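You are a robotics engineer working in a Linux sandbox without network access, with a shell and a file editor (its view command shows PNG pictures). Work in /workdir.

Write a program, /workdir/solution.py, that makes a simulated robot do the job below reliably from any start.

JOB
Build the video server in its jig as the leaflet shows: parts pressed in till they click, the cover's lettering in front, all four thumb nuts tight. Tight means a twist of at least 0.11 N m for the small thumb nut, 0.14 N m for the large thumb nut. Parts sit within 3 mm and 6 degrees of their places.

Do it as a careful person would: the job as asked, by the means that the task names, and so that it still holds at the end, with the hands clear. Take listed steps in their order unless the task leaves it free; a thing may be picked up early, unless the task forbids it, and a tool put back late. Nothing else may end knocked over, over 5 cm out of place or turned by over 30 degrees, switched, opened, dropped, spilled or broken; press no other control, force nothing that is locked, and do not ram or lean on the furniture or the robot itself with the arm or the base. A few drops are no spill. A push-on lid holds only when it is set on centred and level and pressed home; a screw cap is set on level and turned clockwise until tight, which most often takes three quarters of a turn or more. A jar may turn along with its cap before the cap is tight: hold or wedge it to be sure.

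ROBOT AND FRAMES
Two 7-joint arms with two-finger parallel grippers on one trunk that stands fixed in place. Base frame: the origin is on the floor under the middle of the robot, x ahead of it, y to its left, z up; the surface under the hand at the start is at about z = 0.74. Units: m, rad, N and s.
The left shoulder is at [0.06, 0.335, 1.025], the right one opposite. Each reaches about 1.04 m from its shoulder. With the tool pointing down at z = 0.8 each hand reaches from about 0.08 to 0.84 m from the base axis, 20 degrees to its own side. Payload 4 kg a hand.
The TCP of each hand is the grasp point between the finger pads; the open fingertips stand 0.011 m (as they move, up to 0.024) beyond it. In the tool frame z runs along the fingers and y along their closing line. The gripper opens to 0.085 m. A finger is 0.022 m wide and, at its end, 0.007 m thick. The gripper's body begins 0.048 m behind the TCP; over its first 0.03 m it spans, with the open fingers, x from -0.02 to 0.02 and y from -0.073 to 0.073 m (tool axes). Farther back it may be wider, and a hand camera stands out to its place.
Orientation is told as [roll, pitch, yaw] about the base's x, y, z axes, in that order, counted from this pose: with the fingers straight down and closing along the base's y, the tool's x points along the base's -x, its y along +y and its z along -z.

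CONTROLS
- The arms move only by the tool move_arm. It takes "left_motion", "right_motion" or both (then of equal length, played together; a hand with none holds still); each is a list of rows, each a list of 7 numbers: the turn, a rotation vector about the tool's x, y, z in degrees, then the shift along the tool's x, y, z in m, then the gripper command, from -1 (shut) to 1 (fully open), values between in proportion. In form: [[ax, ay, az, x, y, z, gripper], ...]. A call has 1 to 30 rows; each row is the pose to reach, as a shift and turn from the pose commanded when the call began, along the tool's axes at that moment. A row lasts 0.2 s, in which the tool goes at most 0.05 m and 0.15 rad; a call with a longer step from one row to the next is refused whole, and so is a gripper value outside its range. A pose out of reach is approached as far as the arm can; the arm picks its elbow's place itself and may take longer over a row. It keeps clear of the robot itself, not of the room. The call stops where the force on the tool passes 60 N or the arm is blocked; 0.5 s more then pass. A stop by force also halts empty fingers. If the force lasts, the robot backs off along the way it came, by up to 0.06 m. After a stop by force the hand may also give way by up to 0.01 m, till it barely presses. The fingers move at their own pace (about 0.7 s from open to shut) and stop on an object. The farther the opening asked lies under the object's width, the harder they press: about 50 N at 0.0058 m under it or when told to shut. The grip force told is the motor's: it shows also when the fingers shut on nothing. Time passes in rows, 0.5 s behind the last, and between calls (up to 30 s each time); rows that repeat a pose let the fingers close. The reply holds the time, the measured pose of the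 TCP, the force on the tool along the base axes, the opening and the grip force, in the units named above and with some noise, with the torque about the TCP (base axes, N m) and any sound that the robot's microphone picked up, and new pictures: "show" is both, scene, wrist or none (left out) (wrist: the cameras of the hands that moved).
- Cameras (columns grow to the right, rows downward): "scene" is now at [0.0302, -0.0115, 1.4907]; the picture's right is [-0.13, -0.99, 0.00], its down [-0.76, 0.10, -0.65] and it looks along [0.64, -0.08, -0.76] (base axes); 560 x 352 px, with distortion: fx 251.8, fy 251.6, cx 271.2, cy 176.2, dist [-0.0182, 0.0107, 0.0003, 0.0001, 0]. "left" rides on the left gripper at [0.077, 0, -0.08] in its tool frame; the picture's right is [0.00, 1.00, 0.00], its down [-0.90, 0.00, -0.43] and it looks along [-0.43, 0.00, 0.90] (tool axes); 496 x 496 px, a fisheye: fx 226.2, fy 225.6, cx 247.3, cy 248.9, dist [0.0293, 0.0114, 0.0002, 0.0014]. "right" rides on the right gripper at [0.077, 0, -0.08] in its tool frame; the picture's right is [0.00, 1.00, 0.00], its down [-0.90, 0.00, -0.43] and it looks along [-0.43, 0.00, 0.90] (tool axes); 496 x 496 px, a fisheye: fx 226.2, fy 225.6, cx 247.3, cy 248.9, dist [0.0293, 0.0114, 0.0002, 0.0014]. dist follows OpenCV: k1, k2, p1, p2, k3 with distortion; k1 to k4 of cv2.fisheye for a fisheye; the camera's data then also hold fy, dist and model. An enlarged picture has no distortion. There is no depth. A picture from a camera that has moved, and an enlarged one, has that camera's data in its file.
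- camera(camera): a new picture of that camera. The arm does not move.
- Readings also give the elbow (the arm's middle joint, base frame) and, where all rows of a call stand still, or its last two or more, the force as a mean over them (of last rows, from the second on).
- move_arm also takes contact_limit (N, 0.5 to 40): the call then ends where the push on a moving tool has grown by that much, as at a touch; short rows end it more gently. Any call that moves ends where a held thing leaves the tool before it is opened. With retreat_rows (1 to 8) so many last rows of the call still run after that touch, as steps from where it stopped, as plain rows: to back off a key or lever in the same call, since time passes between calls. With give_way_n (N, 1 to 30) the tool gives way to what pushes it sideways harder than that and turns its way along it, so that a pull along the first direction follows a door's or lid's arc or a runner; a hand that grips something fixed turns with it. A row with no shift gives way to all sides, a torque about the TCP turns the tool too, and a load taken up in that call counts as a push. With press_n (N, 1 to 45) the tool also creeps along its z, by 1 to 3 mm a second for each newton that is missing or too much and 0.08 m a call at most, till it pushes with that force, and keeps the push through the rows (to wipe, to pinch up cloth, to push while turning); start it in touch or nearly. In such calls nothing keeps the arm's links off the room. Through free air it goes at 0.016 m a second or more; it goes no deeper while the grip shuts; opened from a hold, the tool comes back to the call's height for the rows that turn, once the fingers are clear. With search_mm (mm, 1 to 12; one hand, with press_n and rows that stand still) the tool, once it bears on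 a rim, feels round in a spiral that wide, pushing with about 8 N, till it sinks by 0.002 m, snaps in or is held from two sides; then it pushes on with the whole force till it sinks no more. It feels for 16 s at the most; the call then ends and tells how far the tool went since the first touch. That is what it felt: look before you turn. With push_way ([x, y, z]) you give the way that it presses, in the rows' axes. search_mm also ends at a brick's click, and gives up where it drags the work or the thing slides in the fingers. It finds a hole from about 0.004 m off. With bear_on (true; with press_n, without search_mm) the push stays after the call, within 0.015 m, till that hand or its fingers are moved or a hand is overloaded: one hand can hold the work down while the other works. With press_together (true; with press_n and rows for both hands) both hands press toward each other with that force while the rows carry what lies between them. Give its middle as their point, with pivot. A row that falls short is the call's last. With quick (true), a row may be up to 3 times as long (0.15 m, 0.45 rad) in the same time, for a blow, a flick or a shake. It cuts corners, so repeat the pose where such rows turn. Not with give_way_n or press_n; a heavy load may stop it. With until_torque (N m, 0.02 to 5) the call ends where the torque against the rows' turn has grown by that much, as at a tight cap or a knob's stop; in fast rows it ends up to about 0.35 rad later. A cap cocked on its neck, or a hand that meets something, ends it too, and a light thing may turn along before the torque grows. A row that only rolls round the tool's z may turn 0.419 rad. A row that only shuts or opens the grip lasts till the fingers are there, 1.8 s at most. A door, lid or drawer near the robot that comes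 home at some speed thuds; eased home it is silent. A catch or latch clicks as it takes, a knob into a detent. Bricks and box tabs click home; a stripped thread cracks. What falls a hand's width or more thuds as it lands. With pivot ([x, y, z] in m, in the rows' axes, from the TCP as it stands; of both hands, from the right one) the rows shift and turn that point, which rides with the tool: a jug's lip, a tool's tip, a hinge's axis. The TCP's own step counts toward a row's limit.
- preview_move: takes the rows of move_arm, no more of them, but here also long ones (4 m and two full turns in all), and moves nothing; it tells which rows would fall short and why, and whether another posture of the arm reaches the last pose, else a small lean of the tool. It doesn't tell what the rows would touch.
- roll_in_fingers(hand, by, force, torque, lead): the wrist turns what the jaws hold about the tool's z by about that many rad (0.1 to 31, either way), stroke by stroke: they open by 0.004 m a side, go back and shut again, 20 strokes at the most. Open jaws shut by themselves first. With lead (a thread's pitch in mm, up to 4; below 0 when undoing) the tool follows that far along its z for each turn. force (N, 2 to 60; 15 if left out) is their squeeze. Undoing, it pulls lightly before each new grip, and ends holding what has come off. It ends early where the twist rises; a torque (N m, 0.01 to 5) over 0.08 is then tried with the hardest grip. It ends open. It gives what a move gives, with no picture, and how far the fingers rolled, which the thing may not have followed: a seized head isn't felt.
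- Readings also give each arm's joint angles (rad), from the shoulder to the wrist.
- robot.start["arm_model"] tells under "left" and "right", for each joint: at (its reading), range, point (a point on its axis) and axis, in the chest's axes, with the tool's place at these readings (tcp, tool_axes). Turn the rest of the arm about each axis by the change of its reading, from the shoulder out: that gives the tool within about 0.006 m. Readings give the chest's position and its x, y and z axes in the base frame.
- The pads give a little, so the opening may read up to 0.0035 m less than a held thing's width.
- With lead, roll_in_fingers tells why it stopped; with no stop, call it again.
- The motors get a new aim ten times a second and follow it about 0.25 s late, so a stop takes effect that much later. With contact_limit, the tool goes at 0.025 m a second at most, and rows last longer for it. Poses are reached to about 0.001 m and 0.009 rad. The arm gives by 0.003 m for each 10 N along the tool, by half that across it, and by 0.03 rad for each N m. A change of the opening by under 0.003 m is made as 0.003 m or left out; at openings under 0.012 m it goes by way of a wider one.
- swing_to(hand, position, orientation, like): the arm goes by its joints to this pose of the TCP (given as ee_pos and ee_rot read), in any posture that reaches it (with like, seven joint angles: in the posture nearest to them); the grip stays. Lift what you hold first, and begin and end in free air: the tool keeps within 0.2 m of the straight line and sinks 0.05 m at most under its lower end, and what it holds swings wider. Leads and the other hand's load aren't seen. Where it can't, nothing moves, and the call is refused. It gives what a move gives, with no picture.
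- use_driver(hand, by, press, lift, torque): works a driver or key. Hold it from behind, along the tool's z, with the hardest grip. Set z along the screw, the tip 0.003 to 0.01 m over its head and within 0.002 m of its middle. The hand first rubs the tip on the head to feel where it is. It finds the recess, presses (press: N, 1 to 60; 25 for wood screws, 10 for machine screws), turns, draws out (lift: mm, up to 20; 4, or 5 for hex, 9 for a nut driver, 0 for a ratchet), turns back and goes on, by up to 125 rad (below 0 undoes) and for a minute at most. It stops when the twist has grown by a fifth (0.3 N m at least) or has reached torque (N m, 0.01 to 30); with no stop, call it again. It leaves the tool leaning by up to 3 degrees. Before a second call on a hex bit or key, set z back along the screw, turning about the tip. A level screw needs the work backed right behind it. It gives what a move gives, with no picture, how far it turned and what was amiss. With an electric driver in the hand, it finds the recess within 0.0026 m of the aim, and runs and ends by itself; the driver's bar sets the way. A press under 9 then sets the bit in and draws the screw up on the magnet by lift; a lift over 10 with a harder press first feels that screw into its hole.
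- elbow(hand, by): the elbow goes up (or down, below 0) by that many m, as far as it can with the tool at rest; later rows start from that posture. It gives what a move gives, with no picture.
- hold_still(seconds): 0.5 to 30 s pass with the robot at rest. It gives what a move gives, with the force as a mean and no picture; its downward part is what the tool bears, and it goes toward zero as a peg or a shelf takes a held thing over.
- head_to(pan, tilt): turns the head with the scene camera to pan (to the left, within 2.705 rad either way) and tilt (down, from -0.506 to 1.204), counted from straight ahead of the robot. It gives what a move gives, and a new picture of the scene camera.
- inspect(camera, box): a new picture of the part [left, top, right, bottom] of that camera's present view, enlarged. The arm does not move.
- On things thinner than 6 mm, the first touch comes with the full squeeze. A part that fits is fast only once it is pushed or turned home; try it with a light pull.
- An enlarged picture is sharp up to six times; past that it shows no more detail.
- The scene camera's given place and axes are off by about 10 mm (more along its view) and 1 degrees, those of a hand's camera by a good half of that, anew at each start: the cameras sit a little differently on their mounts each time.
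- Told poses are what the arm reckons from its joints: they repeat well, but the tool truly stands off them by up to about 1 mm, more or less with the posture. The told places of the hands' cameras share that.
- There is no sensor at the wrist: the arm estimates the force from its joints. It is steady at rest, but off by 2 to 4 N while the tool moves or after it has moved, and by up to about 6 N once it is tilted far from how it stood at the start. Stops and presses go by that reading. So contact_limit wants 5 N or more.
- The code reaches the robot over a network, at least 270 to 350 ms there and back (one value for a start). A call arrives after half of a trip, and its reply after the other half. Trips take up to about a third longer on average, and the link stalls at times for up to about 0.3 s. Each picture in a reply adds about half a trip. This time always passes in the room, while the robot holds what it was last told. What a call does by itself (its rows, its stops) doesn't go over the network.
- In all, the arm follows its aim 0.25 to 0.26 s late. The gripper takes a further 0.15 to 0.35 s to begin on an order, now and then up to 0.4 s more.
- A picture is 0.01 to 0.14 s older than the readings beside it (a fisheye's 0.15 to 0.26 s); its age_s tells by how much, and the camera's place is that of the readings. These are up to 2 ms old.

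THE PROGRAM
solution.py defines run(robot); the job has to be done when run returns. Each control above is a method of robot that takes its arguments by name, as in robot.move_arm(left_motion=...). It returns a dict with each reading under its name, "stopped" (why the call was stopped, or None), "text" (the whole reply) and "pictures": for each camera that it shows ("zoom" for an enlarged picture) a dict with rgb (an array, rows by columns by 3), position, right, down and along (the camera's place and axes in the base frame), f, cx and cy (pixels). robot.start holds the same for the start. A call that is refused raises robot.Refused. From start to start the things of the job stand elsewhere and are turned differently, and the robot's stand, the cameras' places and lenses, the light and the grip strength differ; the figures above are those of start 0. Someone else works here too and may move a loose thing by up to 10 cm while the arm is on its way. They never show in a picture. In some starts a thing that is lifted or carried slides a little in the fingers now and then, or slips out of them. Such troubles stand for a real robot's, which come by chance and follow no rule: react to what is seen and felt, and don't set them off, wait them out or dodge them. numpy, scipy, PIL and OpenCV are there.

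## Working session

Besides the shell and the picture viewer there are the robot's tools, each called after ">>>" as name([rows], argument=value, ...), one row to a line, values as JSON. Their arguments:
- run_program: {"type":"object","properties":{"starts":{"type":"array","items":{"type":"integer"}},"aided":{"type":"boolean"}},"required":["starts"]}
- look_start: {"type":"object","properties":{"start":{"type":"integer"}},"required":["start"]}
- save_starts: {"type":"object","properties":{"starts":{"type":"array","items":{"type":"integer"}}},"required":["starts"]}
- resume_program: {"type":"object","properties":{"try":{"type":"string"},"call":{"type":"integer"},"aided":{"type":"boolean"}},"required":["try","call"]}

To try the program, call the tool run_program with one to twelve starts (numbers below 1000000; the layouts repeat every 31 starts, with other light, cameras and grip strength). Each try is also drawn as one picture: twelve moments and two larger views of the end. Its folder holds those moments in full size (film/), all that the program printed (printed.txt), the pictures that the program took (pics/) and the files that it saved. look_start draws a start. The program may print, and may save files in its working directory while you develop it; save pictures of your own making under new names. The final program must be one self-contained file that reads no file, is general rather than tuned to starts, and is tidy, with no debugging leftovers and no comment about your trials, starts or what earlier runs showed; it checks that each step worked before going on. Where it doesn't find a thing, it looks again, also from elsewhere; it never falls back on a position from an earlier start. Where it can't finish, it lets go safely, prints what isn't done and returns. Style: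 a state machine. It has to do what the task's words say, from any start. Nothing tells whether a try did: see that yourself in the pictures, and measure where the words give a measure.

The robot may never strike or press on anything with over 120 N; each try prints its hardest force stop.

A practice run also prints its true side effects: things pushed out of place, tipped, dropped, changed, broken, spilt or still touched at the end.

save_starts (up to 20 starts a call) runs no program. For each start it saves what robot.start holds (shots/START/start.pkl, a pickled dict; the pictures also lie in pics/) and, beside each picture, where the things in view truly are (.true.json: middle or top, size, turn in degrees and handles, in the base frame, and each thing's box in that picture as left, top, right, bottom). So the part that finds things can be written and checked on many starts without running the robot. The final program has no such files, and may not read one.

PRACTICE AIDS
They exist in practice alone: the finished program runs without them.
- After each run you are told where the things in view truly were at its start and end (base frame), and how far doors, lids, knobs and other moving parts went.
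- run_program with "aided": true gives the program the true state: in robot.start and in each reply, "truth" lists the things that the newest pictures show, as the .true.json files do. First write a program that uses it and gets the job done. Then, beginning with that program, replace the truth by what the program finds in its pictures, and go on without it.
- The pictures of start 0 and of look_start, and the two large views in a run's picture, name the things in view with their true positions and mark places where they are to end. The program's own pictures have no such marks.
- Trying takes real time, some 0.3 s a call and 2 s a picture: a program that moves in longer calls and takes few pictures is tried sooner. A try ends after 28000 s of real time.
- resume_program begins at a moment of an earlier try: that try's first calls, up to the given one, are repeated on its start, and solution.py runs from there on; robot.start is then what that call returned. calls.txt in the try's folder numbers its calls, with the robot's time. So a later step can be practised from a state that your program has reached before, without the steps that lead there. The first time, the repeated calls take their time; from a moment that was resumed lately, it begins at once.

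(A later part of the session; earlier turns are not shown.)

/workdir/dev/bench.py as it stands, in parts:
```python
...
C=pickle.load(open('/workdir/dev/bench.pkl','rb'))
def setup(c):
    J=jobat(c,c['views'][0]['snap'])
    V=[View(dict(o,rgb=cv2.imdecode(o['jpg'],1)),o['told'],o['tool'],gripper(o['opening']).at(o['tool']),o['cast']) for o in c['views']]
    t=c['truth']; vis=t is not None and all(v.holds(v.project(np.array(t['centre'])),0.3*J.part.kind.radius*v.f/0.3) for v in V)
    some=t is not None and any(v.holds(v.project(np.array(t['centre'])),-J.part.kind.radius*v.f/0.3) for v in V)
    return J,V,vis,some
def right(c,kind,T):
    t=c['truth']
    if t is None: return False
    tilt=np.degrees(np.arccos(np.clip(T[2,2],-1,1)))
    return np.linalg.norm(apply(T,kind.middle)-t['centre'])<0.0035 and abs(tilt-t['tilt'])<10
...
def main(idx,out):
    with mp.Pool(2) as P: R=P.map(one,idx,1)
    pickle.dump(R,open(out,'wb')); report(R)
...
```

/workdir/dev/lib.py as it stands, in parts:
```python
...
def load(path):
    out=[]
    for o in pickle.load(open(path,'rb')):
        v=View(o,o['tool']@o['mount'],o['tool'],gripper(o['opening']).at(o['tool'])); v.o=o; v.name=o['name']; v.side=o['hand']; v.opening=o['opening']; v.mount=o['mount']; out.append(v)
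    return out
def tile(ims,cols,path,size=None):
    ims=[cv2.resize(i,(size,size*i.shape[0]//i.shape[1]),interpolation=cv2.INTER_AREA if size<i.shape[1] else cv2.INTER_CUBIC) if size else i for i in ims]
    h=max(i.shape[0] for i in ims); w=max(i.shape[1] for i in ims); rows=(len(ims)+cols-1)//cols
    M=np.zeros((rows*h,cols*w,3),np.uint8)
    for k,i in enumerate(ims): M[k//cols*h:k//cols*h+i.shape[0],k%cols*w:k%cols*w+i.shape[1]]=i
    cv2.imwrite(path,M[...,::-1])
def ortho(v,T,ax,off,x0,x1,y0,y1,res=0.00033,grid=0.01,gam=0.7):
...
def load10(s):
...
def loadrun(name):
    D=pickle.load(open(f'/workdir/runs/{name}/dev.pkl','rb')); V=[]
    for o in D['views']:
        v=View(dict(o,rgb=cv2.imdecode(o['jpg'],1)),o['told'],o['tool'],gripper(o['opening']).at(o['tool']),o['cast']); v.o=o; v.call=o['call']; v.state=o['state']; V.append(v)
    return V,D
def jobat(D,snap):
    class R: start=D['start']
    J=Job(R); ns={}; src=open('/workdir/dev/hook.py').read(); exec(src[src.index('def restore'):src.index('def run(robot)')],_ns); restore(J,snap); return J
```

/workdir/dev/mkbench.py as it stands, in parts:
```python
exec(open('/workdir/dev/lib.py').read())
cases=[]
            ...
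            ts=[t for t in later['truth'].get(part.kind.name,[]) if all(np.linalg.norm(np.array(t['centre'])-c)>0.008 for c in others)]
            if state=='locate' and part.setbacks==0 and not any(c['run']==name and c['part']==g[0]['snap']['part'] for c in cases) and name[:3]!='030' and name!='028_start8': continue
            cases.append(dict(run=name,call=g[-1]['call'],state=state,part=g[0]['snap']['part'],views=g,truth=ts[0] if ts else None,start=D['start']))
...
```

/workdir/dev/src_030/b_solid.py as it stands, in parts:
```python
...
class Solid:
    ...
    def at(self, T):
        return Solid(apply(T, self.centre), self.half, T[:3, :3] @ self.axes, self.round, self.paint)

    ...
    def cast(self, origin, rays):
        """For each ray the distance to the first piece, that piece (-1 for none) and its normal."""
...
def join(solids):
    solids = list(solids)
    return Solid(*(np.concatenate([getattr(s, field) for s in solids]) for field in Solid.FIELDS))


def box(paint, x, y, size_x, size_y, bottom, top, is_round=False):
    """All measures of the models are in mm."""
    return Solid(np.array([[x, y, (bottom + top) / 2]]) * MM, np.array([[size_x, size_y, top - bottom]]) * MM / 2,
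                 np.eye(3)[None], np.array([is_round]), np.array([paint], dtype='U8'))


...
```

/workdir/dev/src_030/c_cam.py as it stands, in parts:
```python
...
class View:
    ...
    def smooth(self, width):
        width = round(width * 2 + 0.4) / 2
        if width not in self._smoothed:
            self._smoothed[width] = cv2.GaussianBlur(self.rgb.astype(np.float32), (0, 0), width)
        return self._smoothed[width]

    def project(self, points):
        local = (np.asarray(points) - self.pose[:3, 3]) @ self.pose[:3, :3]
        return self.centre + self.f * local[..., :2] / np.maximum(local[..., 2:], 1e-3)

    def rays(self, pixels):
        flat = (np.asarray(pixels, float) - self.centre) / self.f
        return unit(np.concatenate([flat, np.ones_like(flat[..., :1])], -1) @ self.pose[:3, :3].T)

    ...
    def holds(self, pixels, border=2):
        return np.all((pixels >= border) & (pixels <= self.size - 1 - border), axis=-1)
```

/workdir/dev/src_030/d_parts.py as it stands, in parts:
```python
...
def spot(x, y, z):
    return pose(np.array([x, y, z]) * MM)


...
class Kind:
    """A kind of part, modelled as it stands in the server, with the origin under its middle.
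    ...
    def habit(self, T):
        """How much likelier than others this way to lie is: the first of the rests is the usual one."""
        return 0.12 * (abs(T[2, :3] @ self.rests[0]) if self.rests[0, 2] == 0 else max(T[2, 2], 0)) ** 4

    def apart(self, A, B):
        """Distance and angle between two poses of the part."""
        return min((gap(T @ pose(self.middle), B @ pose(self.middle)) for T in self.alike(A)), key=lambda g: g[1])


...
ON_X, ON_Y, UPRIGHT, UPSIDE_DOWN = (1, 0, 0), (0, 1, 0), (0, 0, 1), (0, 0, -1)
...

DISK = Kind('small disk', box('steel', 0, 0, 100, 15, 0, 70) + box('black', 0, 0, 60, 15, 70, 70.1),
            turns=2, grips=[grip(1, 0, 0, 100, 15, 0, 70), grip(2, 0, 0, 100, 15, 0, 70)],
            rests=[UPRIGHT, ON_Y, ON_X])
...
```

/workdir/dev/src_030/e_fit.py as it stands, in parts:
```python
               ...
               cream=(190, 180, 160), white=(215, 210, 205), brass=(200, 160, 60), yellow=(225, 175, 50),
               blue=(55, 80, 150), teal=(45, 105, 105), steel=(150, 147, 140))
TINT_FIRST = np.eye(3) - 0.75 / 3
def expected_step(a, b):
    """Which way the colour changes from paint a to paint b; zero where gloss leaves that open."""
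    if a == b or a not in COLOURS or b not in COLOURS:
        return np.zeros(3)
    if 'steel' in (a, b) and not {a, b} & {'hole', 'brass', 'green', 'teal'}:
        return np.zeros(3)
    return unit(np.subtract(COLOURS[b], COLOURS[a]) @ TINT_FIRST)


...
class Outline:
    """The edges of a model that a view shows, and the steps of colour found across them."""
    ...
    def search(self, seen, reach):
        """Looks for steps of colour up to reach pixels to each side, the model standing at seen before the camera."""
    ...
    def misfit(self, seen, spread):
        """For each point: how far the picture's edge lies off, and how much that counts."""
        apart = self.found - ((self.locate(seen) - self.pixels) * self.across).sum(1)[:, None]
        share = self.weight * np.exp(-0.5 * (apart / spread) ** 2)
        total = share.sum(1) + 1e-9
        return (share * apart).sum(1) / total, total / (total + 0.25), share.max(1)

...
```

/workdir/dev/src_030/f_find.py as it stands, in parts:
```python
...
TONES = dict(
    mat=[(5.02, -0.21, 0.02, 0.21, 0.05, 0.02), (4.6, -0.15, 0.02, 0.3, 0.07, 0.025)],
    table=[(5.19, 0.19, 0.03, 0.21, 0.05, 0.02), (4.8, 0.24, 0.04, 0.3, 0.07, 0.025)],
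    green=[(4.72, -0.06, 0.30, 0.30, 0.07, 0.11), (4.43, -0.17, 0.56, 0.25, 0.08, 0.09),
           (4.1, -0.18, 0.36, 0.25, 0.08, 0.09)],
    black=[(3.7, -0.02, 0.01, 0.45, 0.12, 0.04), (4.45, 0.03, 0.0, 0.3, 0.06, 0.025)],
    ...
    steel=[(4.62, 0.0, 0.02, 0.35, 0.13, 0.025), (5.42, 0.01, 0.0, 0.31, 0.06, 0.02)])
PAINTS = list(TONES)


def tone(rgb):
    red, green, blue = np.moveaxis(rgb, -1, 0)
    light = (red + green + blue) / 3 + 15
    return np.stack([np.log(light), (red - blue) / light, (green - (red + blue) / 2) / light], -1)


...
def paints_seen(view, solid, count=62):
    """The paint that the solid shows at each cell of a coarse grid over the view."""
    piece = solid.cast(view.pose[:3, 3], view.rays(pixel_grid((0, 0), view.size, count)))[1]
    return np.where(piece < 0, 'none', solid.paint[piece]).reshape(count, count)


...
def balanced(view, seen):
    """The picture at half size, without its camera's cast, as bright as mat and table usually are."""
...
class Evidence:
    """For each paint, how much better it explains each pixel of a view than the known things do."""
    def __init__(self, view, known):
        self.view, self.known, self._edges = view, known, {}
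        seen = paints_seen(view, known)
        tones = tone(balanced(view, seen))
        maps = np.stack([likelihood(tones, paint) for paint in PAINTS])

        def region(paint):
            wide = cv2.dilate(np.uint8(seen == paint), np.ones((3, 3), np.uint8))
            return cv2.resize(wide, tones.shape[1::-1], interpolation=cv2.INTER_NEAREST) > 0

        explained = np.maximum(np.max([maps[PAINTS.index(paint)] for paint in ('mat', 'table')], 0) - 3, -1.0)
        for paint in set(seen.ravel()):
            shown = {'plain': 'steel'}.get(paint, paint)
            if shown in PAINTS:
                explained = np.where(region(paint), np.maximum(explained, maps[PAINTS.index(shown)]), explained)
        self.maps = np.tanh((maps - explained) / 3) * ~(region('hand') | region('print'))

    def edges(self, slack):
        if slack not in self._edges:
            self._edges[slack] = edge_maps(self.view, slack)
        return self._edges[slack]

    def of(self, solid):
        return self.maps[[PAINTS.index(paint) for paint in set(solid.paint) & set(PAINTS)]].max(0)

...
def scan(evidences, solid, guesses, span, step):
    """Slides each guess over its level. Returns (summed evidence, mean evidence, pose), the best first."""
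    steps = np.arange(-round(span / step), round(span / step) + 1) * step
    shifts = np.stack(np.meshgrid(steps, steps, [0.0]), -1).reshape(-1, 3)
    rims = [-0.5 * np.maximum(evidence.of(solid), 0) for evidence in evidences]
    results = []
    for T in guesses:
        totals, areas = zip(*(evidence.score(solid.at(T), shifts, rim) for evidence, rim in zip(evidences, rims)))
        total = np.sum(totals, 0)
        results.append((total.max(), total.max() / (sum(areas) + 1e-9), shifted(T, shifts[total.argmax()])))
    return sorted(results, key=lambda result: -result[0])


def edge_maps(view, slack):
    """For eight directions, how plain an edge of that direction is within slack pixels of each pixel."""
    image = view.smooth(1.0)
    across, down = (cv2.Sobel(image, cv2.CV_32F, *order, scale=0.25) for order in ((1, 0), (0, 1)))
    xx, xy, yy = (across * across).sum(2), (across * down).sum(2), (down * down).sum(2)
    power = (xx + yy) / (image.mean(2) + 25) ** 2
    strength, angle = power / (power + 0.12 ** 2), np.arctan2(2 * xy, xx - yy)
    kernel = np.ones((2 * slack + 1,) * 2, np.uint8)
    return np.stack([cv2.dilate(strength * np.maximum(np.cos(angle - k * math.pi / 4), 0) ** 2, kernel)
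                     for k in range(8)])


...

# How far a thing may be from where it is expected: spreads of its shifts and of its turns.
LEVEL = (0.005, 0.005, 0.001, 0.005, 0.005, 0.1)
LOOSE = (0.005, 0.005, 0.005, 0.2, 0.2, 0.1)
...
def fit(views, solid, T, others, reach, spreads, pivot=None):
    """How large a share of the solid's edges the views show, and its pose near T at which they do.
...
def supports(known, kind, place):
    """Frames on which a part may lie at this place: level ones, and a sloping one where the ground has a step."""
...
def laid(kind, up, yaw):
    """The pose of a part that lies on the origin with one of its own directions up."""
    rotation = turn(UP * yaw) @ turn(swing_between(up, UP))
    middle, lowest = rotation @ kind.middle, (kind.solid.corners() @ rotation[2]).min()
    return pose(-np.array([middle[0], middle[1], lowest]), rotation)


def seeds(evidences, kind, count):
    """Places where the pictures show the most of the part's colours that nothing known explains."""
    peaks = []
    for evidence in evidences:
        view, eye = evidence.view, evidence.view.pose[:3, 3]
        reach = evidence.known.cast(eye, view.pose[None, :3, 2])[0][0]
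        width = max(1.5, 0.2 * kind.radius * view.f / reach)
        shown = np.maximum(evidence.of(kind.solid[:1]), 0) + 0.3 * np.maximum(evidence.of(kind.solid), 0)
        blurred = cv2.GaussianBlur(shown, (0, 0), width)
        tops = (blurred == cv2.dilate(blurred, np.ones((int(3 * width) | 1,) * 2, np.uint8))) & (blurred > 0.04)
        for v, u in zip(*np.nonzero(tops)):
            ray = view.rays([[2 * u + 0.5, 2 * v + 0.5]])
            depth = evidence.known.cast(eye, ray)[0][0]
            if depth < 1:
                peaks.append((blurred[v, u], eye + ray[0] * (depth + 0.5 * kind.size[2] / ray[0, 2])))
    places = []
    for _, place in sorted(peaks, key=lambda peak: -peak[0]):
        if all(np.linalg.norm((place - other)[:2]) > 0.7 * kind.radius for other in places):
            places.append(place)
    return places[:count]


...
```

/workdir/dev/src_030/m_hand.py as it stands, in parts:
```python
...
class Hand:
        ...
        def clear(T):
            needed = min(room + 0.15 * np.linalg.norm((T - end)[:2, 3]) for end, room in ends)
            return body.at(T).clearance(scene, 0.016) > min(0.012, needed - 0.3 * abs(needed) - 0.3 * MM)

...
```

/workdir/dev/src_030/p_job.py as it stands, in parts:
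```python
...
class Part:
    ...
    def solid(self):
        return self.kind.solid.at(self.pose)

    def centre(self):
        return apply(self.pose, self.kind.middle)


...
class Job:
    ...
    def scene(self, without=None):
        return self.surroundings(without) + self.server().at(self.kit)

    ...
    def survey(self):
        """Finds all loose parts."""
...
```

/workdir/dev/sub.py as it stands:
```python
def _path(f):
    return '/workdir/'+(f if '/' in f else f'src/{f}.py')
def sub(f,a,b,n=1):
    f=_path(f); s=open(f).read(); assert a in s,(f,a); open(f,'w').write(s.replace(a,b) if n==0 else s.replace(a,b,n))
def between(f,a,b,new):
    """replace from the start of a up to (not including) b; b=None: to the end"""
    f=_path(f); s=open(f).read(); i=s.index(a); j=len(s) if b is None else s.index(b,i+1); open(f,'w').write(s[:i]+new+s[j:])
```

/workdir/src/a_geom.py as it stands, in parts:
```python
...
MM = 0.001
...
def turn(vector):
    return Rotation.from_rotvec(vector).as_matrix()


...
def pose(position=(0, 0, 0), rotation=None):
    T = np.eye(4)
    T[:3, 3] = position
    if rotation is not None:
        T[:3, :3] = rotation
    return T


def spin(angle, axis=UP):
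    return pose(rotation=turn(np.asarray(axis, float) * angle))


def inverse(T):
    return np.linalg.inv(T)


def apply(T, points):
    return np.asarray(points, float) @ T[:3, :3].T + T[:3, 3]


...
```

View /workdir/v/a.png

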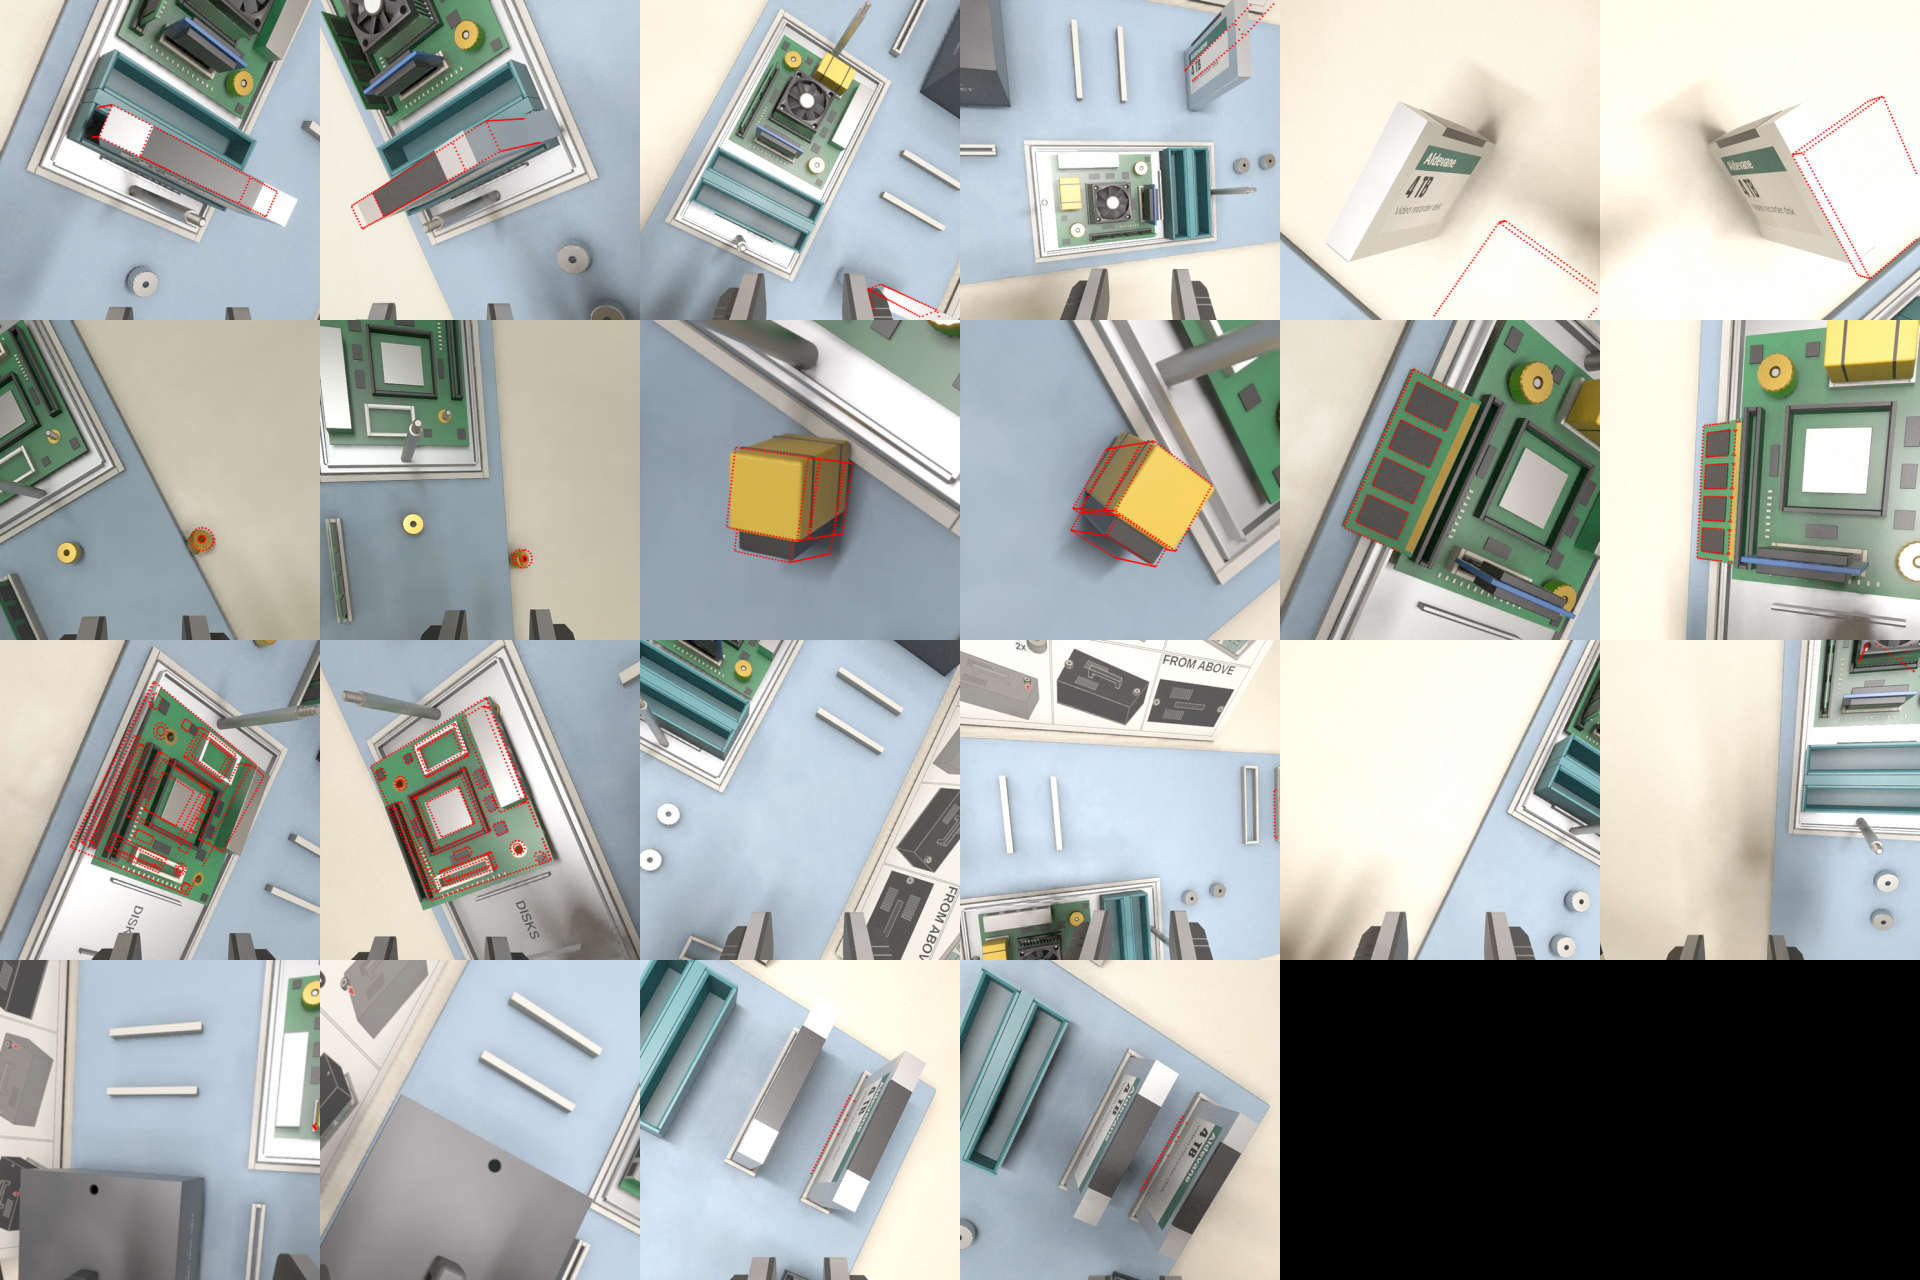

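```bash
cd /workdir && cat > dev/t.py <<'E'
exec(open('/workdir/dev/lib.py').read())
V,D=loadrun('028_start8')
J=jobat(D,[s for k,s in D['states'].items() if k[1]=='choose'][0])
ims=[]
for p in J.parts[9:11]:
  for side in (1,-1):
    best=None
    for v in V:
        K=jobat(D,v.o['snap']); q=K.parts[J.parts.index(p)]
        if q.pose is None or q.seated or v.state not in('survey','locate'): continue
        T=q.pose if q.pose[:3,1]@p.pose[:3,1]>0 else q.pose@spin(math.pi)
        e=apply(inverse(T),v.told[:3,3]); c=apply(T,[0,0,0.05])
        if v.holds(v.project(c),30) and np.linalg.norm(q.centre()-p.centre())<0.01:
            sc=side*e[1]/np.linalg.norm(e)
            if best is None or sc>best[0]: best=(sc,v,T)
    if best: print(side,best[0]); ims.append(ortho(best[1],best[2],(0,2),side*0.0075,-0.06,0.06,-0.005,0.08,res=0.00025)[::-1])
tile(ims,4,'/workdir/v/a.png')
E
python dev/t.py
```

```text
1 0.4116232459205779
-1 0.20364893584944962
1 0.41030650285081377
-1 0.40786530348605626
```

View /workdir/v/a.png

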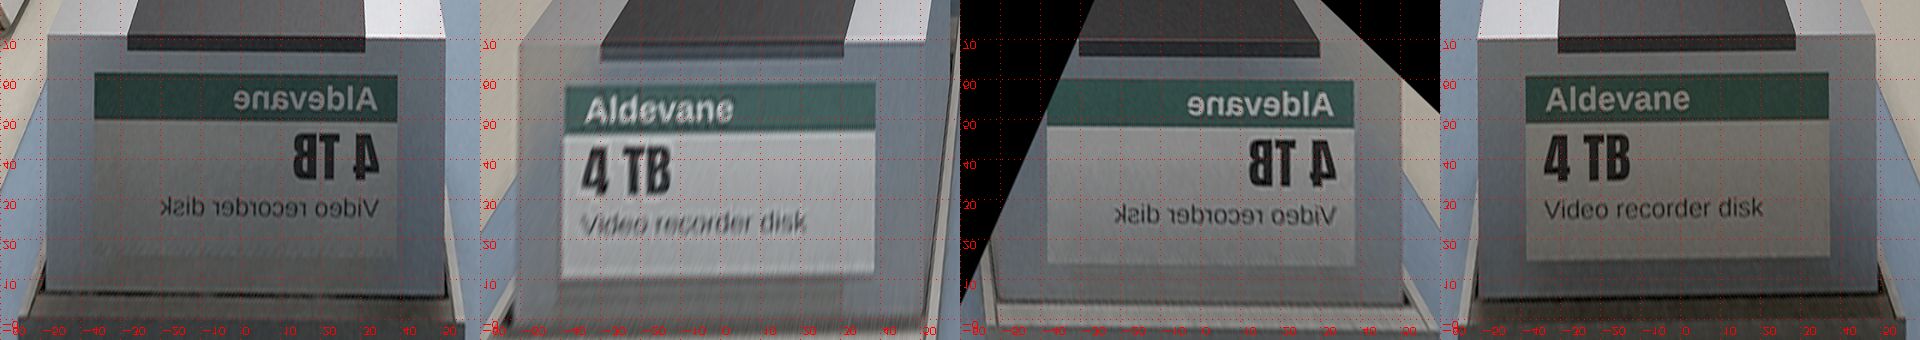

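```bash
cd /workdir && ls -d runs/010* runs/01[1-8]* | tr '\n' ' '; cat > dev/t.py <<'E'
exec(open('/workdir/dev/lib.py').read())
ims=[]
for f in sorted(glob.glob('/workdir/runs/010_start*/survey.pkl')):
    s=int(f.split('start')[1].split('/')[0]); V,K=load10(s); best=None
    T=K@spot(154,-320,0)
    for v in V:
        e=apply(inverse(T),v.told[:3,3]); c=apply(T,[0,0,0.05])
        if v.holds(v.project(c),30):
            sc=e[1]/np.linalg.norm(e)
            if best is None or sc>best[0]: best=(sc,v)
    if best: ims.append(ortho(best[1],T,(0,2),0.0075,-0.06,0.06,-0.005,0.08,res=0.0005,grid=1)[::-1,::-1])
for name in ('028_start1','028_start19','029_start2','023_start0'):
    V,D=loadrun(name); J=jobat(D,[s for k,s in D['states'].items() if k[1]=='choose'][0]); T=J.kit@spot(154,-320,0); best=None
    for v in V:
        e=apply(inverse(T),v.told[:3,3]); c=apply(T,[0,0,0.05])
        if v.holds(v.project(c),30) and v.state=='survey':
            sc=e[1]/np.linalg.norm(e)
            if best is None or sc>best[0]: best=(sc,v)
    if best: ims.append(ortho(best[1],T,(0,2),0.0075,-0.06,0.06,-0.005,0.08,res=0.0005,grid=1)[::-1,::-1])
tile(ims,6,'/workdir/v/a.png')
E
python dev/t.py
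```

```text
runs/010_start0 runs/010_start1 runs/010_start10 runs/010_start12 runs/010_start16 runs/010_start18 runs/010_start3 runs/010_start4 runs/010_start5 runs/010_start8 runs/011_start19 runs/011_start2 runs/011_start5 runs/012_start2 runs/013_start2 runs/013_start5 runs/014_start19 runs/014_start2 runs/015_start19 runs/016_start19 runs/017_start19 runs/018_start19 
```

View /workdir/v/a.png

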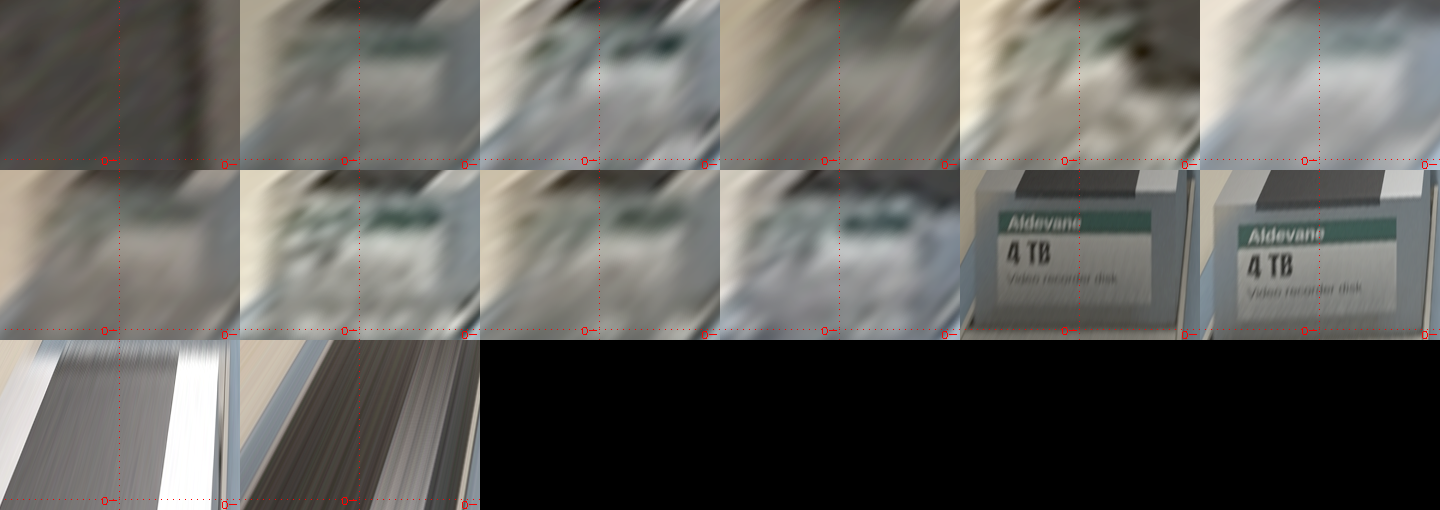

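```bash
cd /workdir && cat > dev/p.py <<'E'
exec(open('/workdir/dev/sub.py').read())
sub('d_parts',"""DISK = Kind('small disk', box('steel', 0, 0, 100, 15, 0, 70) + box('black', 0, 0, 60, 15, 70, 70.1),""",
"""DISK = Kind('small disk', join([box('steel', 0, 0, 100, 15, 0, 70), box('black', 0, 0, 60, 15.1, 66, 70.1),
                                box('label', 0, 0, 76, 15.1, 49, 60.5), box('white', 0, 0, 76, 15.1, 14, 49)]),""")
sub('e_fit',"steel=(150, 147, 140))","steel=(150, 147, 140),\n               label=(50, 100, 85))")
sub('e_fit',"{'hole', 'brass', 'green', 'teal'}","{'hole', 'brass', 'green', 'teal', 'label'}")
sub('f_find',"    steel=[","    label=[(4.4, -0.2, 0.15, 0.35, 0.1, 0.05)],\n    steel=[")
E
python dev/p.py; cat > dev/t.py <<'E'
exec(open('/workdir/dev/lib.py').read())
for name in ('028_start8','028_start1','029_start2','023_start0','030_start2'):
    V,D=loadrun(name); acc={}
    for v in V:
        if v.state not in('survey','locate','grip'): continue
        J=jobat(D,v.o['snap'])
        if v.state=='survey' and J.parts[9].pose is None: J=jobat(D,[s for k,s in D['states'].items() if k[1]=='choose'][0])
        elif J.part is None or J.part.kind is not DISK or v.call>1930: continue
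        S=J.scene()+v.hand; seen=paints_seen(v,S); t=tone(balanced(v,seen)); fine=paints_seen(v,S,248)
        for p in('label','white'):
            m=cv2.erode(np.uint8(fine==p),np.ones((3,3),np.uint8))>0
            if m.sum()>20: acc.setdefault(p,[]).append(np.median(t[m],0))
    for p in acc: print(name,p,len(acc[p]),np.median(acc[p],0),np.std(acc[p],0))
E
python dev/t.py
```

```text
028_start8 white 8 [4.5937 0.0111 0.0164] [0.3735 0.0444 0.0063]
028_start8 label 5 [ 3.9087 -0.2115  0.2158] [0.2112 0.0676 0.0234]
028_start1 white 2 [5.0604 0.0094 0.0141] [0.5067 0.0399 0.0013]
028_start1 label 1 [ 3.9924 -0.1723  0.1176] [0. 0. 0.]
029_start2 white 3 [ 4.5392 -0.022   0.0237] [0.4836 0.0212 0.0034]
029_start2 label 1 [ 4.02   -0.1644  0.1114] [0. 0. 0.]
023_start0 white 9 [4.6179 0.0001 0.0248] [0.3319 0.0438 0.0122]
023_start0 label 5 [ 3.9473 -0.183   0.1751] [0.2294 0.066  0.0231]
030_start2 label 13 [ 4.7505 -0.0648  0.0373] [0.4783 0.0941 0.0881]
030_start2 white 15 [ 4.7422 -0.004   0.0177] [0.3101 0.0675 0.0581]
```

```bash
cd /workdir && cat > dev/p.py <<'E'
exec(open('/workdir/dev/sub.py').read())
sub('f_find',"label=[(4.4, -0.2, 0.15, 0.35, 0.1, 0.05)]","label=[(4.1, -0.19, 0.19, 0.35, 0.08, 0.06)]")
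between('f_find','    def edges(self, slack):','    def of(self, solid):','''    @functools.cached_property
    def novelty(self):
        """For eight directions: 0 at the edges of the known things, on the hand and on the leaflet, else 1."""
        outline = Outline(self.view, self.known, np.eye(4), spacing=3.0)
        marks = np.zeros((8, *self.view.size), np.uint8)
        u, v = np.round(outline.pixels.T).astype(int)
        for aside in (-1, 0, 1):
            marks[(direction_bins(outline) + aside) % 8, v, u] = 1
        blind = cv2.resize(np.uint8(self.blind), self.view.size, interpolation=cv2.INTER_NEAREST)
        return np.stack([1 - (cv2.dilate(mark, np.ones((5, 5), np.uint8)) | blind) for mark in marks])

    def edges(self, slack):
        """For eight directions, by how many percent a new edge within slack pixels is plainer than is usual there.

        A blank margin takes whatever falls outside the picture."""
        if slack not in self._edges:
            kernel = np.ones((2 * slack + 1,) * 2, np.uint8)
            maps = [cv2.dilate(plain, kernel) for plain in edge_maps(self.view) * self.novelty]
            maps = [100 * (near - 0.7 * cv2.blur(near, (31 + 4 * slack,) * 2)) for near in maps]
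            self._edges[slack] = np.pad(np.int8(maps), ((0, 0), (0, MARGIN), (0, MARGIN)))
        return self._edges[slack]

    def new_edges(self, solid, T):
        """The length of the solid's edges that the view shows and nothing known explains, and of those it lacks."""
        outline, seen = Outline(self.view, solid, T, self.known), inverse(self.view.pose) @ T
        if len(outline) < 8:
            return np.zeros(3)
        outline.search(seen, 4.0)
        met = outline.misfit(seen, 1.6)[2]
        u, v = np.round(outline.pixels.T).astype(int)
        bins = direction_bins(outline)
        new = self.novelty[bins, v, u]
        usual = np.array([cv2.blur(cv2.dilate(plain, np.ones((3, 3), np.uint8)), (35, 35)) for plain in edge_maps(self.view) * self.novelty])[bins, v, u]
        return np.array([met @ new, (1 - met).sum(), usual @ new]) * 6.0 * np.linalg.norm(seen[:3, 3]) / self.view.f

''')
sub('f_find',"""        self.maps = np.tanh((maps - explained) / 3) * ~(region('hand') | region('print'))
""","""        self.blind = region('hand') | region('print')
        self.maps = np.tanh((maps - explained) / 3) * ~self.blind
""")
sub('f_find',"PAINTS = list(TONES)\n","PAINTS = list(TONES)\nMARGIN = 200\n")
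between('f_find','def edge_maps(view, slack):','# How far a thing may be','''@functools.lru_cache(4)
def edge_maps(view):
    """For eight directions, how plain an edge of that direction is at each pixel."""
    image = view.smooth(1.0)
    across, down = (cv2.Sobel(image, cv2.CV_32F, *order, scale=0.25) for order in ((1, 0), (0, 1)))
    xx, xy, yy = (across * across).sum(2), (across * down).sum(2), (down * down).sum(2)
    power = (xx + yy) / (image.mean(2) + 25) ** 2
    strength, angle = power / (power + 0.12 ** 2), np.arctan2(2 * xy, xx - yy)
    return np.stack([strength * np.maximum(np.cos(angle - k * math.pi / 4), 0) ** 2 for k in range(8)])


def direction_bins(outline):
    return np.round(np.arctan2(*outline.across.T[::-1]) * 8 / math.pi).astype(int) % 8


def lattice(reaches, step):
    """Points a step apart that fill a box of these half sizes."""
    axes = [np.arange(-round(reach / step), round(reach / step) + 1) * step for reach in reaches]
    return np.stack(np.meshgrid(*axes), -1).reshape(-1, 3)


def snap(evidences, solid, T, span, swing, step=2 * MM, tilt=0.0):
    """Slides and turns the solid till its edges meet the most edges of the pictures: over its level, or with
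    tilt in all ways. Returns the share that they meet there, and that pose."""
    corners = solid.at(T).corners()
    middle = corners.mean(0)
    shifts = lattice([span, span, span * (tilt > 0)], step)
    turns = turn(lattice([tilt, tilt, swing], step / np.linalg.norm(corners - middle, axis=1).max()))
    totals, count = np.zeros((len(turns), len(shifts))), 20
    for evidence in evidences:
        view = evidence.view
        outline = Outline(view, solid, T, evidence.known, 8.0)
        if len(outline):
            maps = evidence.edges(round(0.5 * step * view.f / np.linalg.norm(middle - view.pose[:3, 3])))
            every = slice(None, None, 1 + len(outline) // 150)
            points, stride = apply(T, outline.points[every]), np.array([1, maps.shape[2]])
            slides = np.clip(view.project(points + shifts[:, None]) - view.project(points), -MARGIN / 2, MARGIN / 2)
            slides = np.int32(np.round(slides) @ stride + direction_bins(outline)[every] * maps[0].size)
            turned = view.project((points - middle) @ turns.transpose(0, 2, 1) + middle)
            cells = np.int32(np.round(np.clip(turned, -MARGIN / 2, view.size + MARGIN / 2 - 2)) @ stride)
            totals += np.array([maps.take(slides + cell).sum(1) for cell in cells]) * every.step / 100
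            count += len(outline)
    best_turn, best_shift = np.unravel_index(totals.argmax(), totals.shape)
    return totals.max() / count, pose(middle + shifts[best_shift], turns[best_turn]) @ pose(-middle) @ T


''')
sub('f_find',"""    steps = np.arange(-round(span / step), round(span / step) + 1) * step
    shifts = np.stack(np.meshgrid(steps, steps, [0.0]), -1).reshape(-1, 3)
    rims""","""    shifts = lattice([span, span, 0], step)
    rims""")
E
python dev/p.py; cat > dev/t.py <<'E'
exec(open('/workdir/dev/bench.py').read().split("if __name__")[0])
R0=pickle.load(open('/workdir/dev/b0.pkl','rb'))
for i in (215,216,20,21,103,164,88,90,194,169,115,133,224):
    c=C[i]; J,V,vis,some=setup(c); kind=J.part.kind; known=J.scene(J.part); t0=time.time()
    E=[Evidence(v,known+v.hand) for v in V]; [e.novelty for e in E]; t1=time.time()
    T=R0[i][3][0][0][2] if i!=169 else J.kit@J.part.seat
    out=[]
    for it in range(3):
        s,T=snap(E,kind.solid,T,kind.radius*0.24,0.12,kind.radius*0.06,0.3); 
        sh,U=fit(V,kind.solid,T,known,4*MM,LOOSE)
        out.append(f"{s:.2f} {sh:.2f} {right(c,kind,U)} {np.round(sum(e.new_edges(kind.solid,U) for e in E)/len(E)/kind.radius,1)}"); T=U
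    print(i,kind.name,round(t1-t0,1),round((time.time()-t1)/3,1),' | '.join(out))
E
export OMP_NUM_THREADS=1 OPENBLAS_NUM_THREADS=1; python dev/t.py
```

```text
215 small disk 0.7 0.6 0.45 0.79 True [6.8 2.2 2.6] | 0.48 0.79 True [6.8 2.2 2.6] | 0.48 0.79 True [6.8 2.2 2.6]
216 small disk 0.5 0.4 0.29 0.36 False [1.8 8.9 1.7] | 0.32 0.34 False [2.5 7.9 1.4] | 0.28 0.33 False [2.2 7.9 1.3]
20 small thumb nut 0.3 0.2 0.47 0.70 False [9.  3.2 2.9] | 0.50 0.70 False [9.1 3.4 3. ] | 0.50 0.70 False [9.  3.3 2.9]
21 small thumb nut 0.2 0.3 0.35 0.52 False [4.2 6.6 2.7] | 0.41 0.51 False [4.1 6.8 2.7] | 0.40 0.52 False [4.2 6.7 2.7]
103 power block 0.3 0.5 0.45 0.75 True [9.8 6.3 5. ] | 0.50 0.75 True [9.8 6.3 5. ] | 0.50 0.75 True [9.8 6.3 5. ]
164 memory module 0.4 0.3 0.53 0.83 True [7.7 1.8 2.9] | 0.53 0.83 True [7.7 1.8 2.9] | 0.53 0.83 True [7.7 1.8 2.9]
88 main board 0.4 0.8 0.46 0.80 True [27.5  7.1 14.9] | 0.48 0.80 True [27.5  7.1 14.9] | 0.48 0.80 True [27.5  7.1 14.9]
90 main board 0.3 0.6 0.43 0.81 True [26.9  7.3 14.1] | 0.42 0.81 True [26.9  7.3 14.1] | 0.42 0.81 True [26.9  7.3 14.1]
194 heat sink 0.4 0.4 0.31 0.49 False [12.5 11.2 14.3] | 0.31 0.48 False [ 9.4 10.4  9.9] | 0.32 0.66 False [6.5 3.9 4.9]
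169 heat sink 0.9 1.0 0.39 0.74 True [36.8 14.4 31.9] | 0.38 0.74 True [33.3 19.1 31.8] | 0.38 0.74 True [33.1 19.2 31.8]
115 memory module 0.2 0.2 0.46 0.41 False [4.9 5.6 3.7] | 0.43 0.59 True [7.  4.5 5.3] | 0.50 0.59 True [7.  4.4 5.2]
133 memory module 0.2 0.3 0.27 0.32 False [4.9 9.7 2.7] | 0.27 0.32 False [4.9 9.8 2.7] | 0.27 0.32 False [4.9 9.7 2.7]
224 small disk 0.5 0.2 0.26 0.46 False [1.5 1.7 0.8] | 0.26 0.37 False [1.7 3.2 1. ] | 0.22 0.26 False [0.7 1.9 0.4]
```

```bash
cd /workdir && cat > dev/p.py <<'E'
exec(open('/workdir/dev/sub.py').read())
sub('f_find',"""    tilt in all ways. Returns the share that they meet there, and that pose.\"\"\"
    corners = solid.at(T).corners()
    middle = corners.mean(0)
    shifts = lattice([span, span, span * (tilt > 0)], step)
    turns = turn(lattice([tilt, tilt, swing], step / np.linalg.norm(corners - middle, axis=1).max()))
    totals, count = np.zeros((len(turns), len(shifts))), 20
""","""    tilt in all ways. Returns the length that they meet there less what they miss, in radii, and that pose.\"\"\"
    corners = solid.at(T).corners()
    middle = (corners.min(0) + corners.max(0)) / 2
    radius = np.linalg.norm(corners - middle, axis=1).max()
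    shifts, turns = lattice([span, span, span * (tilt > 0)], step), turn(lattice([tilt, tilt, swing], step / radius))
    totals = np.zeros((len(turns), len(shifts)))
""")
sub('f_find',"""            maps = evidence.edges(round(0.5 * step * view.f / np.linalg.norm(middle - view.pose[:3, 3])))
""","""            pixel = np.linalg.norm(middle - view.pose[:3, 3]) / view.f
            maps = evidence.edges(max(1, round(0.5 * step / pixel)))
""")
sub('f_find',"""            totals += np.array([maps.take(slides + cell).sum(1) for cell in cells]) * every.step / 100
            count += len(outline)
""","""            met = np.array([maps.take(slides + cell).mean(1) for cell in cells]) / 100
            totals += (met - 0.12) * len(outline) * 8.0 * pixel / radius / len(evidences)
""")
sub('f_find',"return totals.max() / count, pose(","return totals.max(), pose(")
between('f_find','def seeds(evidences',None,'''def seeds(evidences, kind, count, by_edges):
    """Places where the pictures show the most of the part's colours, or the most edges, that nothing known explains."""
    peaks = []
    for evidence in evidences:
        view, eye = evidence.view, evidence.view.pose[:3, 3]
        reach = evidence.known.cast(eye, view.pose[None, :3, 2])[0][0]
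        width = max(1.5, 0.2 * kind.radius * view.f / reach)
        shown = np.maximum(evidence.of(kind.solid[:1]), 0) + 0.3 * np.maximum(evidence.of(kind.solid), 0)
        if by_edges:
            shown = np.maximum(evidence.edges(2).max(0) / 100, 0)[:2 * len(shown):2, :2 * len(shown):2]
        blurred = cv2.GaussianBlur(shown, (0, 0), width)
        tops = (blurred == cv2.dilate(blurred, np.ones((int(3 * width) | 1,) * 2, np.uint8))) & (blurred > 0.04)
        for v, u in zip(*np.nonzero(tops)):
            ray = view.rays([[2 * u + 0.5, 2 * v + 0.5]])
            depth = evidence.known.cast(eye, ray)[0][0]
            if depth < 1:
                peaks.append((blurred[v, u], eye + ray[0] * (depth + 0.5 * kind.size[2] / ray[0, 2])))
    places = []
    for _, place in sorted(peaks, key=lambda peak: -peak[0]):
        if all(np.linalg.norm((place - other)[:2]) > 0.7 * kind.radius for other in places):
            places.append(place)
    return places[:count]


class Finder:
    """Finds a part of one kind in some views. Each find is (merit, share of edges met, pose)."""

    def __init__(self, views, kind, known):
        self.evidences = [Evidence(view, known + view.hand) for view in views]
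        self.kind, self.known, self.step, self.finds = kind, known, 0.06 * kind.radius, []

    def facing(self, place):
        near = [e for e in self.evidences if e.view.holds(e.view.project(place), -self.kind.radius * e.view.f)]
        return sorted(near, key=lambda e: np.linalg.norm(e.view.project(place) - e.view.size / 2))[:3]

    def near(self, T):
        return self.facing(apply(T, self.kind.middle))

    def colours(self, T):
        return scan(self.near(T), self.kind.solid, [T], 0, MM)[0][1] if self.near(T) else 0.0

    def best(self, count, finds=None):
        """The poses of the best finds that differ from each other."""
        poses = []
        for *_, T in sorted(self.finds if finds is None else finds, key=lambda find: -find[0]):
            if len(poses) < count and all(np.any(np.greater(self.kind.apart(T, U), (3 * self.step, 0.2))) for U in poses):
                poses.append(T)
        return poses

    def ways_to_lie(self, place, step):
        """For each way in which the part may lie at this place, its poses at all turns."""
        kind = self.kind
        for ground in supports(self.known, kind, place):
            for up in kind.rests:
                yield [ground @ laid(kind, up, yaw) for yaw in np.arange(0, 2 * math.pi / (kind.turns if up[2] else 1), step)]

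    def measure(self, T, spreads=LEVEL, source=''):
        kind, near = self.kind, self.near(T)
        if near:
            share, T = fit([e.view for e in near], kind.solid, T, self.known, (2.5 if spreads is LEVEL else 4) * MM, spreads)
            edges = snap(near, kind.solid, T, 0, 0, MM)[0]
            merit = 0.8 * share + 0.3 * math.tanh(edges / 2) + 0.4 * self.colours(T) + 0.7 * kind.habit(T) - 0.05 * (spreads is not LEVEL)
            self.finds.append((merit, share, T))
            note('find', self, source, T, dict(share=share, edges=edges, colour=self.colours(T), habit=kind.habit(T), loose=spreads is not LEVEL, new=sum(e.new_edges(kind.solid, T) for e in near) / len(near) / kind.radius))

    def measure_best(self, guesses, count, source):
        rated = [(0.3 * math.asinh(edges) + 0.5 * self.colours(T) + self.kind.habit(T), T) for edges, T in guesses]
        for T in self.best(count, rated):
            self.measure(T, LEVEL if np.abs(self.kind.rests @ T[2, :3]).max() > 0.9999 else LOOSE, source)

    def by_colours(self):
        kind, guesses = self.kind, []
        for place in filter(self.facing, seeds(self.evidences, kind, 6, False)):
            near = self.facing(place)
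            for lies in self.ways_to_lie(place, np.clip(8 * MM / kind.radius, 0.1, 0.35)):
                chosen = []
                for total, _, T in scan(near, kind.solid, lies, 0.6 * kind.radius, 0.1 * kind.radius):
                    if len(chosen) < (4 if kind.turns == 1 else 2) and all(kind.apart(T, U)[1] > 0.6 for U in chosen):
                        chosen.append(T)
                        guesses.append((total / len(near) * (1 + 5 * kind.habit(T)), T))
        self.measure_best([snap(self.near(T), kind.solid, T, max(4 * MM, 0.25 * kind.radius), 0.15, np.clip(kind.radius / 25, MM, 2 * MM))
                           for _, T in sorted(guesses, key=lambda guess: -guess[0])[:14]], 4, 'colour')

    def by_edges(self):
        kind = self.kind
        places = seeds(self.evidences, kind, 2, False) + seeds(self.evidences, kind, 4, True)
        self.measure_best([snap(self.facing(place), kind.solid, T, 0.7 * kind.radius, 0.25, self.step)
                           for place in places for lies in self.ways_to_lie(place, 0.52) for T in lies], 5, 'edges')

    def tumble(self, T, source=''):
        self.measure(snap(self.near(T), self.kind.solid, T, 4 * self.step, 0.12, self.step, 0.3)[1], LOOSE, 'tumble' + source)

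    def flip(self, T):
        self.measure(T @ pose(self.kind.middle) @ spin(math.pi, ON_X) @ pose(-self.kind.middle), LOOSE, 'flip')


def detect(views, kind, known, expected=(), enough=0.0):
    finder = Finder(views, kind, known)
    finder.by_colours()
    for T in expected:
        finder.measure(T, LEVEL, 'expected')
    if max([0.0] + [find[0] for find in finder.finds]) < enough:
        finder.by_edges()
        for T in finder.best(3):
            finder.tumble(T)
        for T in expected:
            finder.tumble(T, 'exp')
        for T in finder.best(1):
            finder.tumble(T, '2')
    if UPSIDE_DOWN in map(tuple, kind.rests):
        for T in finder.best(1):
            finder.flip(T)
    return sorted(finder.finds, key=lambda find: -find[0])
''')
E
python dev/p.py; cat > dev/bench2.py <<'E'
exec(open('/workdir/dev/bench.py').read().split("if __name__")[0])
FE=[]
def note(what,*a):
    if what=='find': FE.append(a[1:])
def DETECT(J,V,known,c):
    FE.clear(); p=J.part
    F=detect(V,p.kind,known,([J.kit@p.seat] if p.pose is None else [])+([p.pose] if c['state']=='locate' and p.pose is not None else []),ENOUGH)
    return [(*f,*[e for e in FE if e[1] is f[2]][0][::2]) for f in F]
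ENOUGH=float(sys.argv[1])
idx=[i for i,c in enumerate(C) if not(c['run']=='028_start19' and c['call']>350) and not(c['run']=='028_start1' and 125<c['call']<590 and i%4) and not(117<=i<=155 and i%2 and i!=133) and not(172<=i<=193 and i%2)]
if len(sys.argv)>2: idx=eval(sys.argv[2])
main(idx,'/workdir/dev/b1.pkl')
E
export OMP_NUM_THREADS=1 OPENBLAS_NUM_THREADS=1; time python dev/bench2.py 9 '[20,21,46,88,103,115,116,133,169,170,171,194,195,205,215,216,224,228,229,222]'
```

```text
46 028_start1 604 search small thumb nut tilt 180 true 1.08/0.81 false 1.15/0.79 [ 1. -0. -0.]
115 030_start2 744 search memory module tilt 0 true 0.74/0.61 false 0.78/0.89 [ 91. -84.   2.]
205 030_start2 1661 sample1 disk cage tilt 3 true 1.17/0.75 false 1.18/0.90 [ 0. -1. -0.]
visible 18 best right 15 false [(0.5, 229), (0.45, 222)] 2 cpu 19.5 74.0
real	3m19.233s
user	6m29.197s
sys	0m0.918s
```

```bash
cd /workdir && export OMP_NUM_THREADS=1 OPENBLAS_NUM_THREADS=1; time timeout 575 python dev/bench2.py 0.0 ; cp dev/b1.pkl dev/b1_quick.pkl
```

```text
21 028_start1 121 locate small thumb nut tilt 149 true - false 0.66/0.46 [ 1. -0. -0.]
46 028_start1 604 search small thumb nut tilt 180 true 1.08/0.80 false 1.13/0.78 [ 1. -0. -0.]
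72 028_start19 294 search memory module tilt 0 true 0.57/0.63 false 0.57/0.58 [-2.  1.  8.]
86 029_start2 108 search main board tilt 6 true - false 0.95/0.61 [-0.  0. -4.]
88 029_start2 138 sample1 main board tilt 11 true - false 0.50/0.28 [ -2.   0. -12.]
89 029_start2 144 search main board tilt 11 true - false 0.71/0.42 [ -1.   2. -12.]
103 029_start2 520 sample1 power block tilt 77 true - false 0.62/0.35 [-1.  1. -1.]
104 029_start2 526 search power block tilt 77 true - false 0.86/0.52 [-1.  1. -2.]
115 030_start2 744 search memory module tilt 0 true - false 0.70/0.57 [ 6.  8. -1.]
116 030_start2 750 search memory module tilt 0 true - false 0.27/0.30 [-17. -21.  -0.]
133 030_start2 865 search memory module tilt 0 true - false 0.54/0.43 [ 9. 12. -1.]
134 030_start2 871 search memory module tilt 0 true - false 0.59/0.42 [ 9. 12. -0.]
164 030_start2 1151 locate memory module tilt 119 true - false 0.83/0.66 [ 2. -1. -6.]
205 030_start2 1661 sample1 disk cage tilt 3 true 1.17/0.75 false 1.18/0.90 [ 0. -1. -0.]
215 030_start2 1819 sample1 small disk tilt 17 true - false 0.45/0.35 [ 3. -2. -3.]
216 030_start2 1825 search small disk tilt 17 true - false 0.82/0.48 [-12.  -4.  11.]
217 030_start2 1831 locate small disk tilt 17 true - false 0.86/0.49 [-13.   0. -14.]
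224 030_start2 1894 search small disk tilt 90 true - false 0.48/0.31 [ 45. -28. -16.]
visible 131 best right 114 false [(0.55, 152), (0.52, 130), (0.44, 222), (0.26, 146), (0.2, 150), (0.18, 128), (0.17, 156), (0.09, 229), (0.07, 174), (0.06, 180), (0.03, 148), (0.01, 221)] 15 cpu 2.2 11.5
real	3m13.110s
user	6m19.483s
sys	0m1.056s
```

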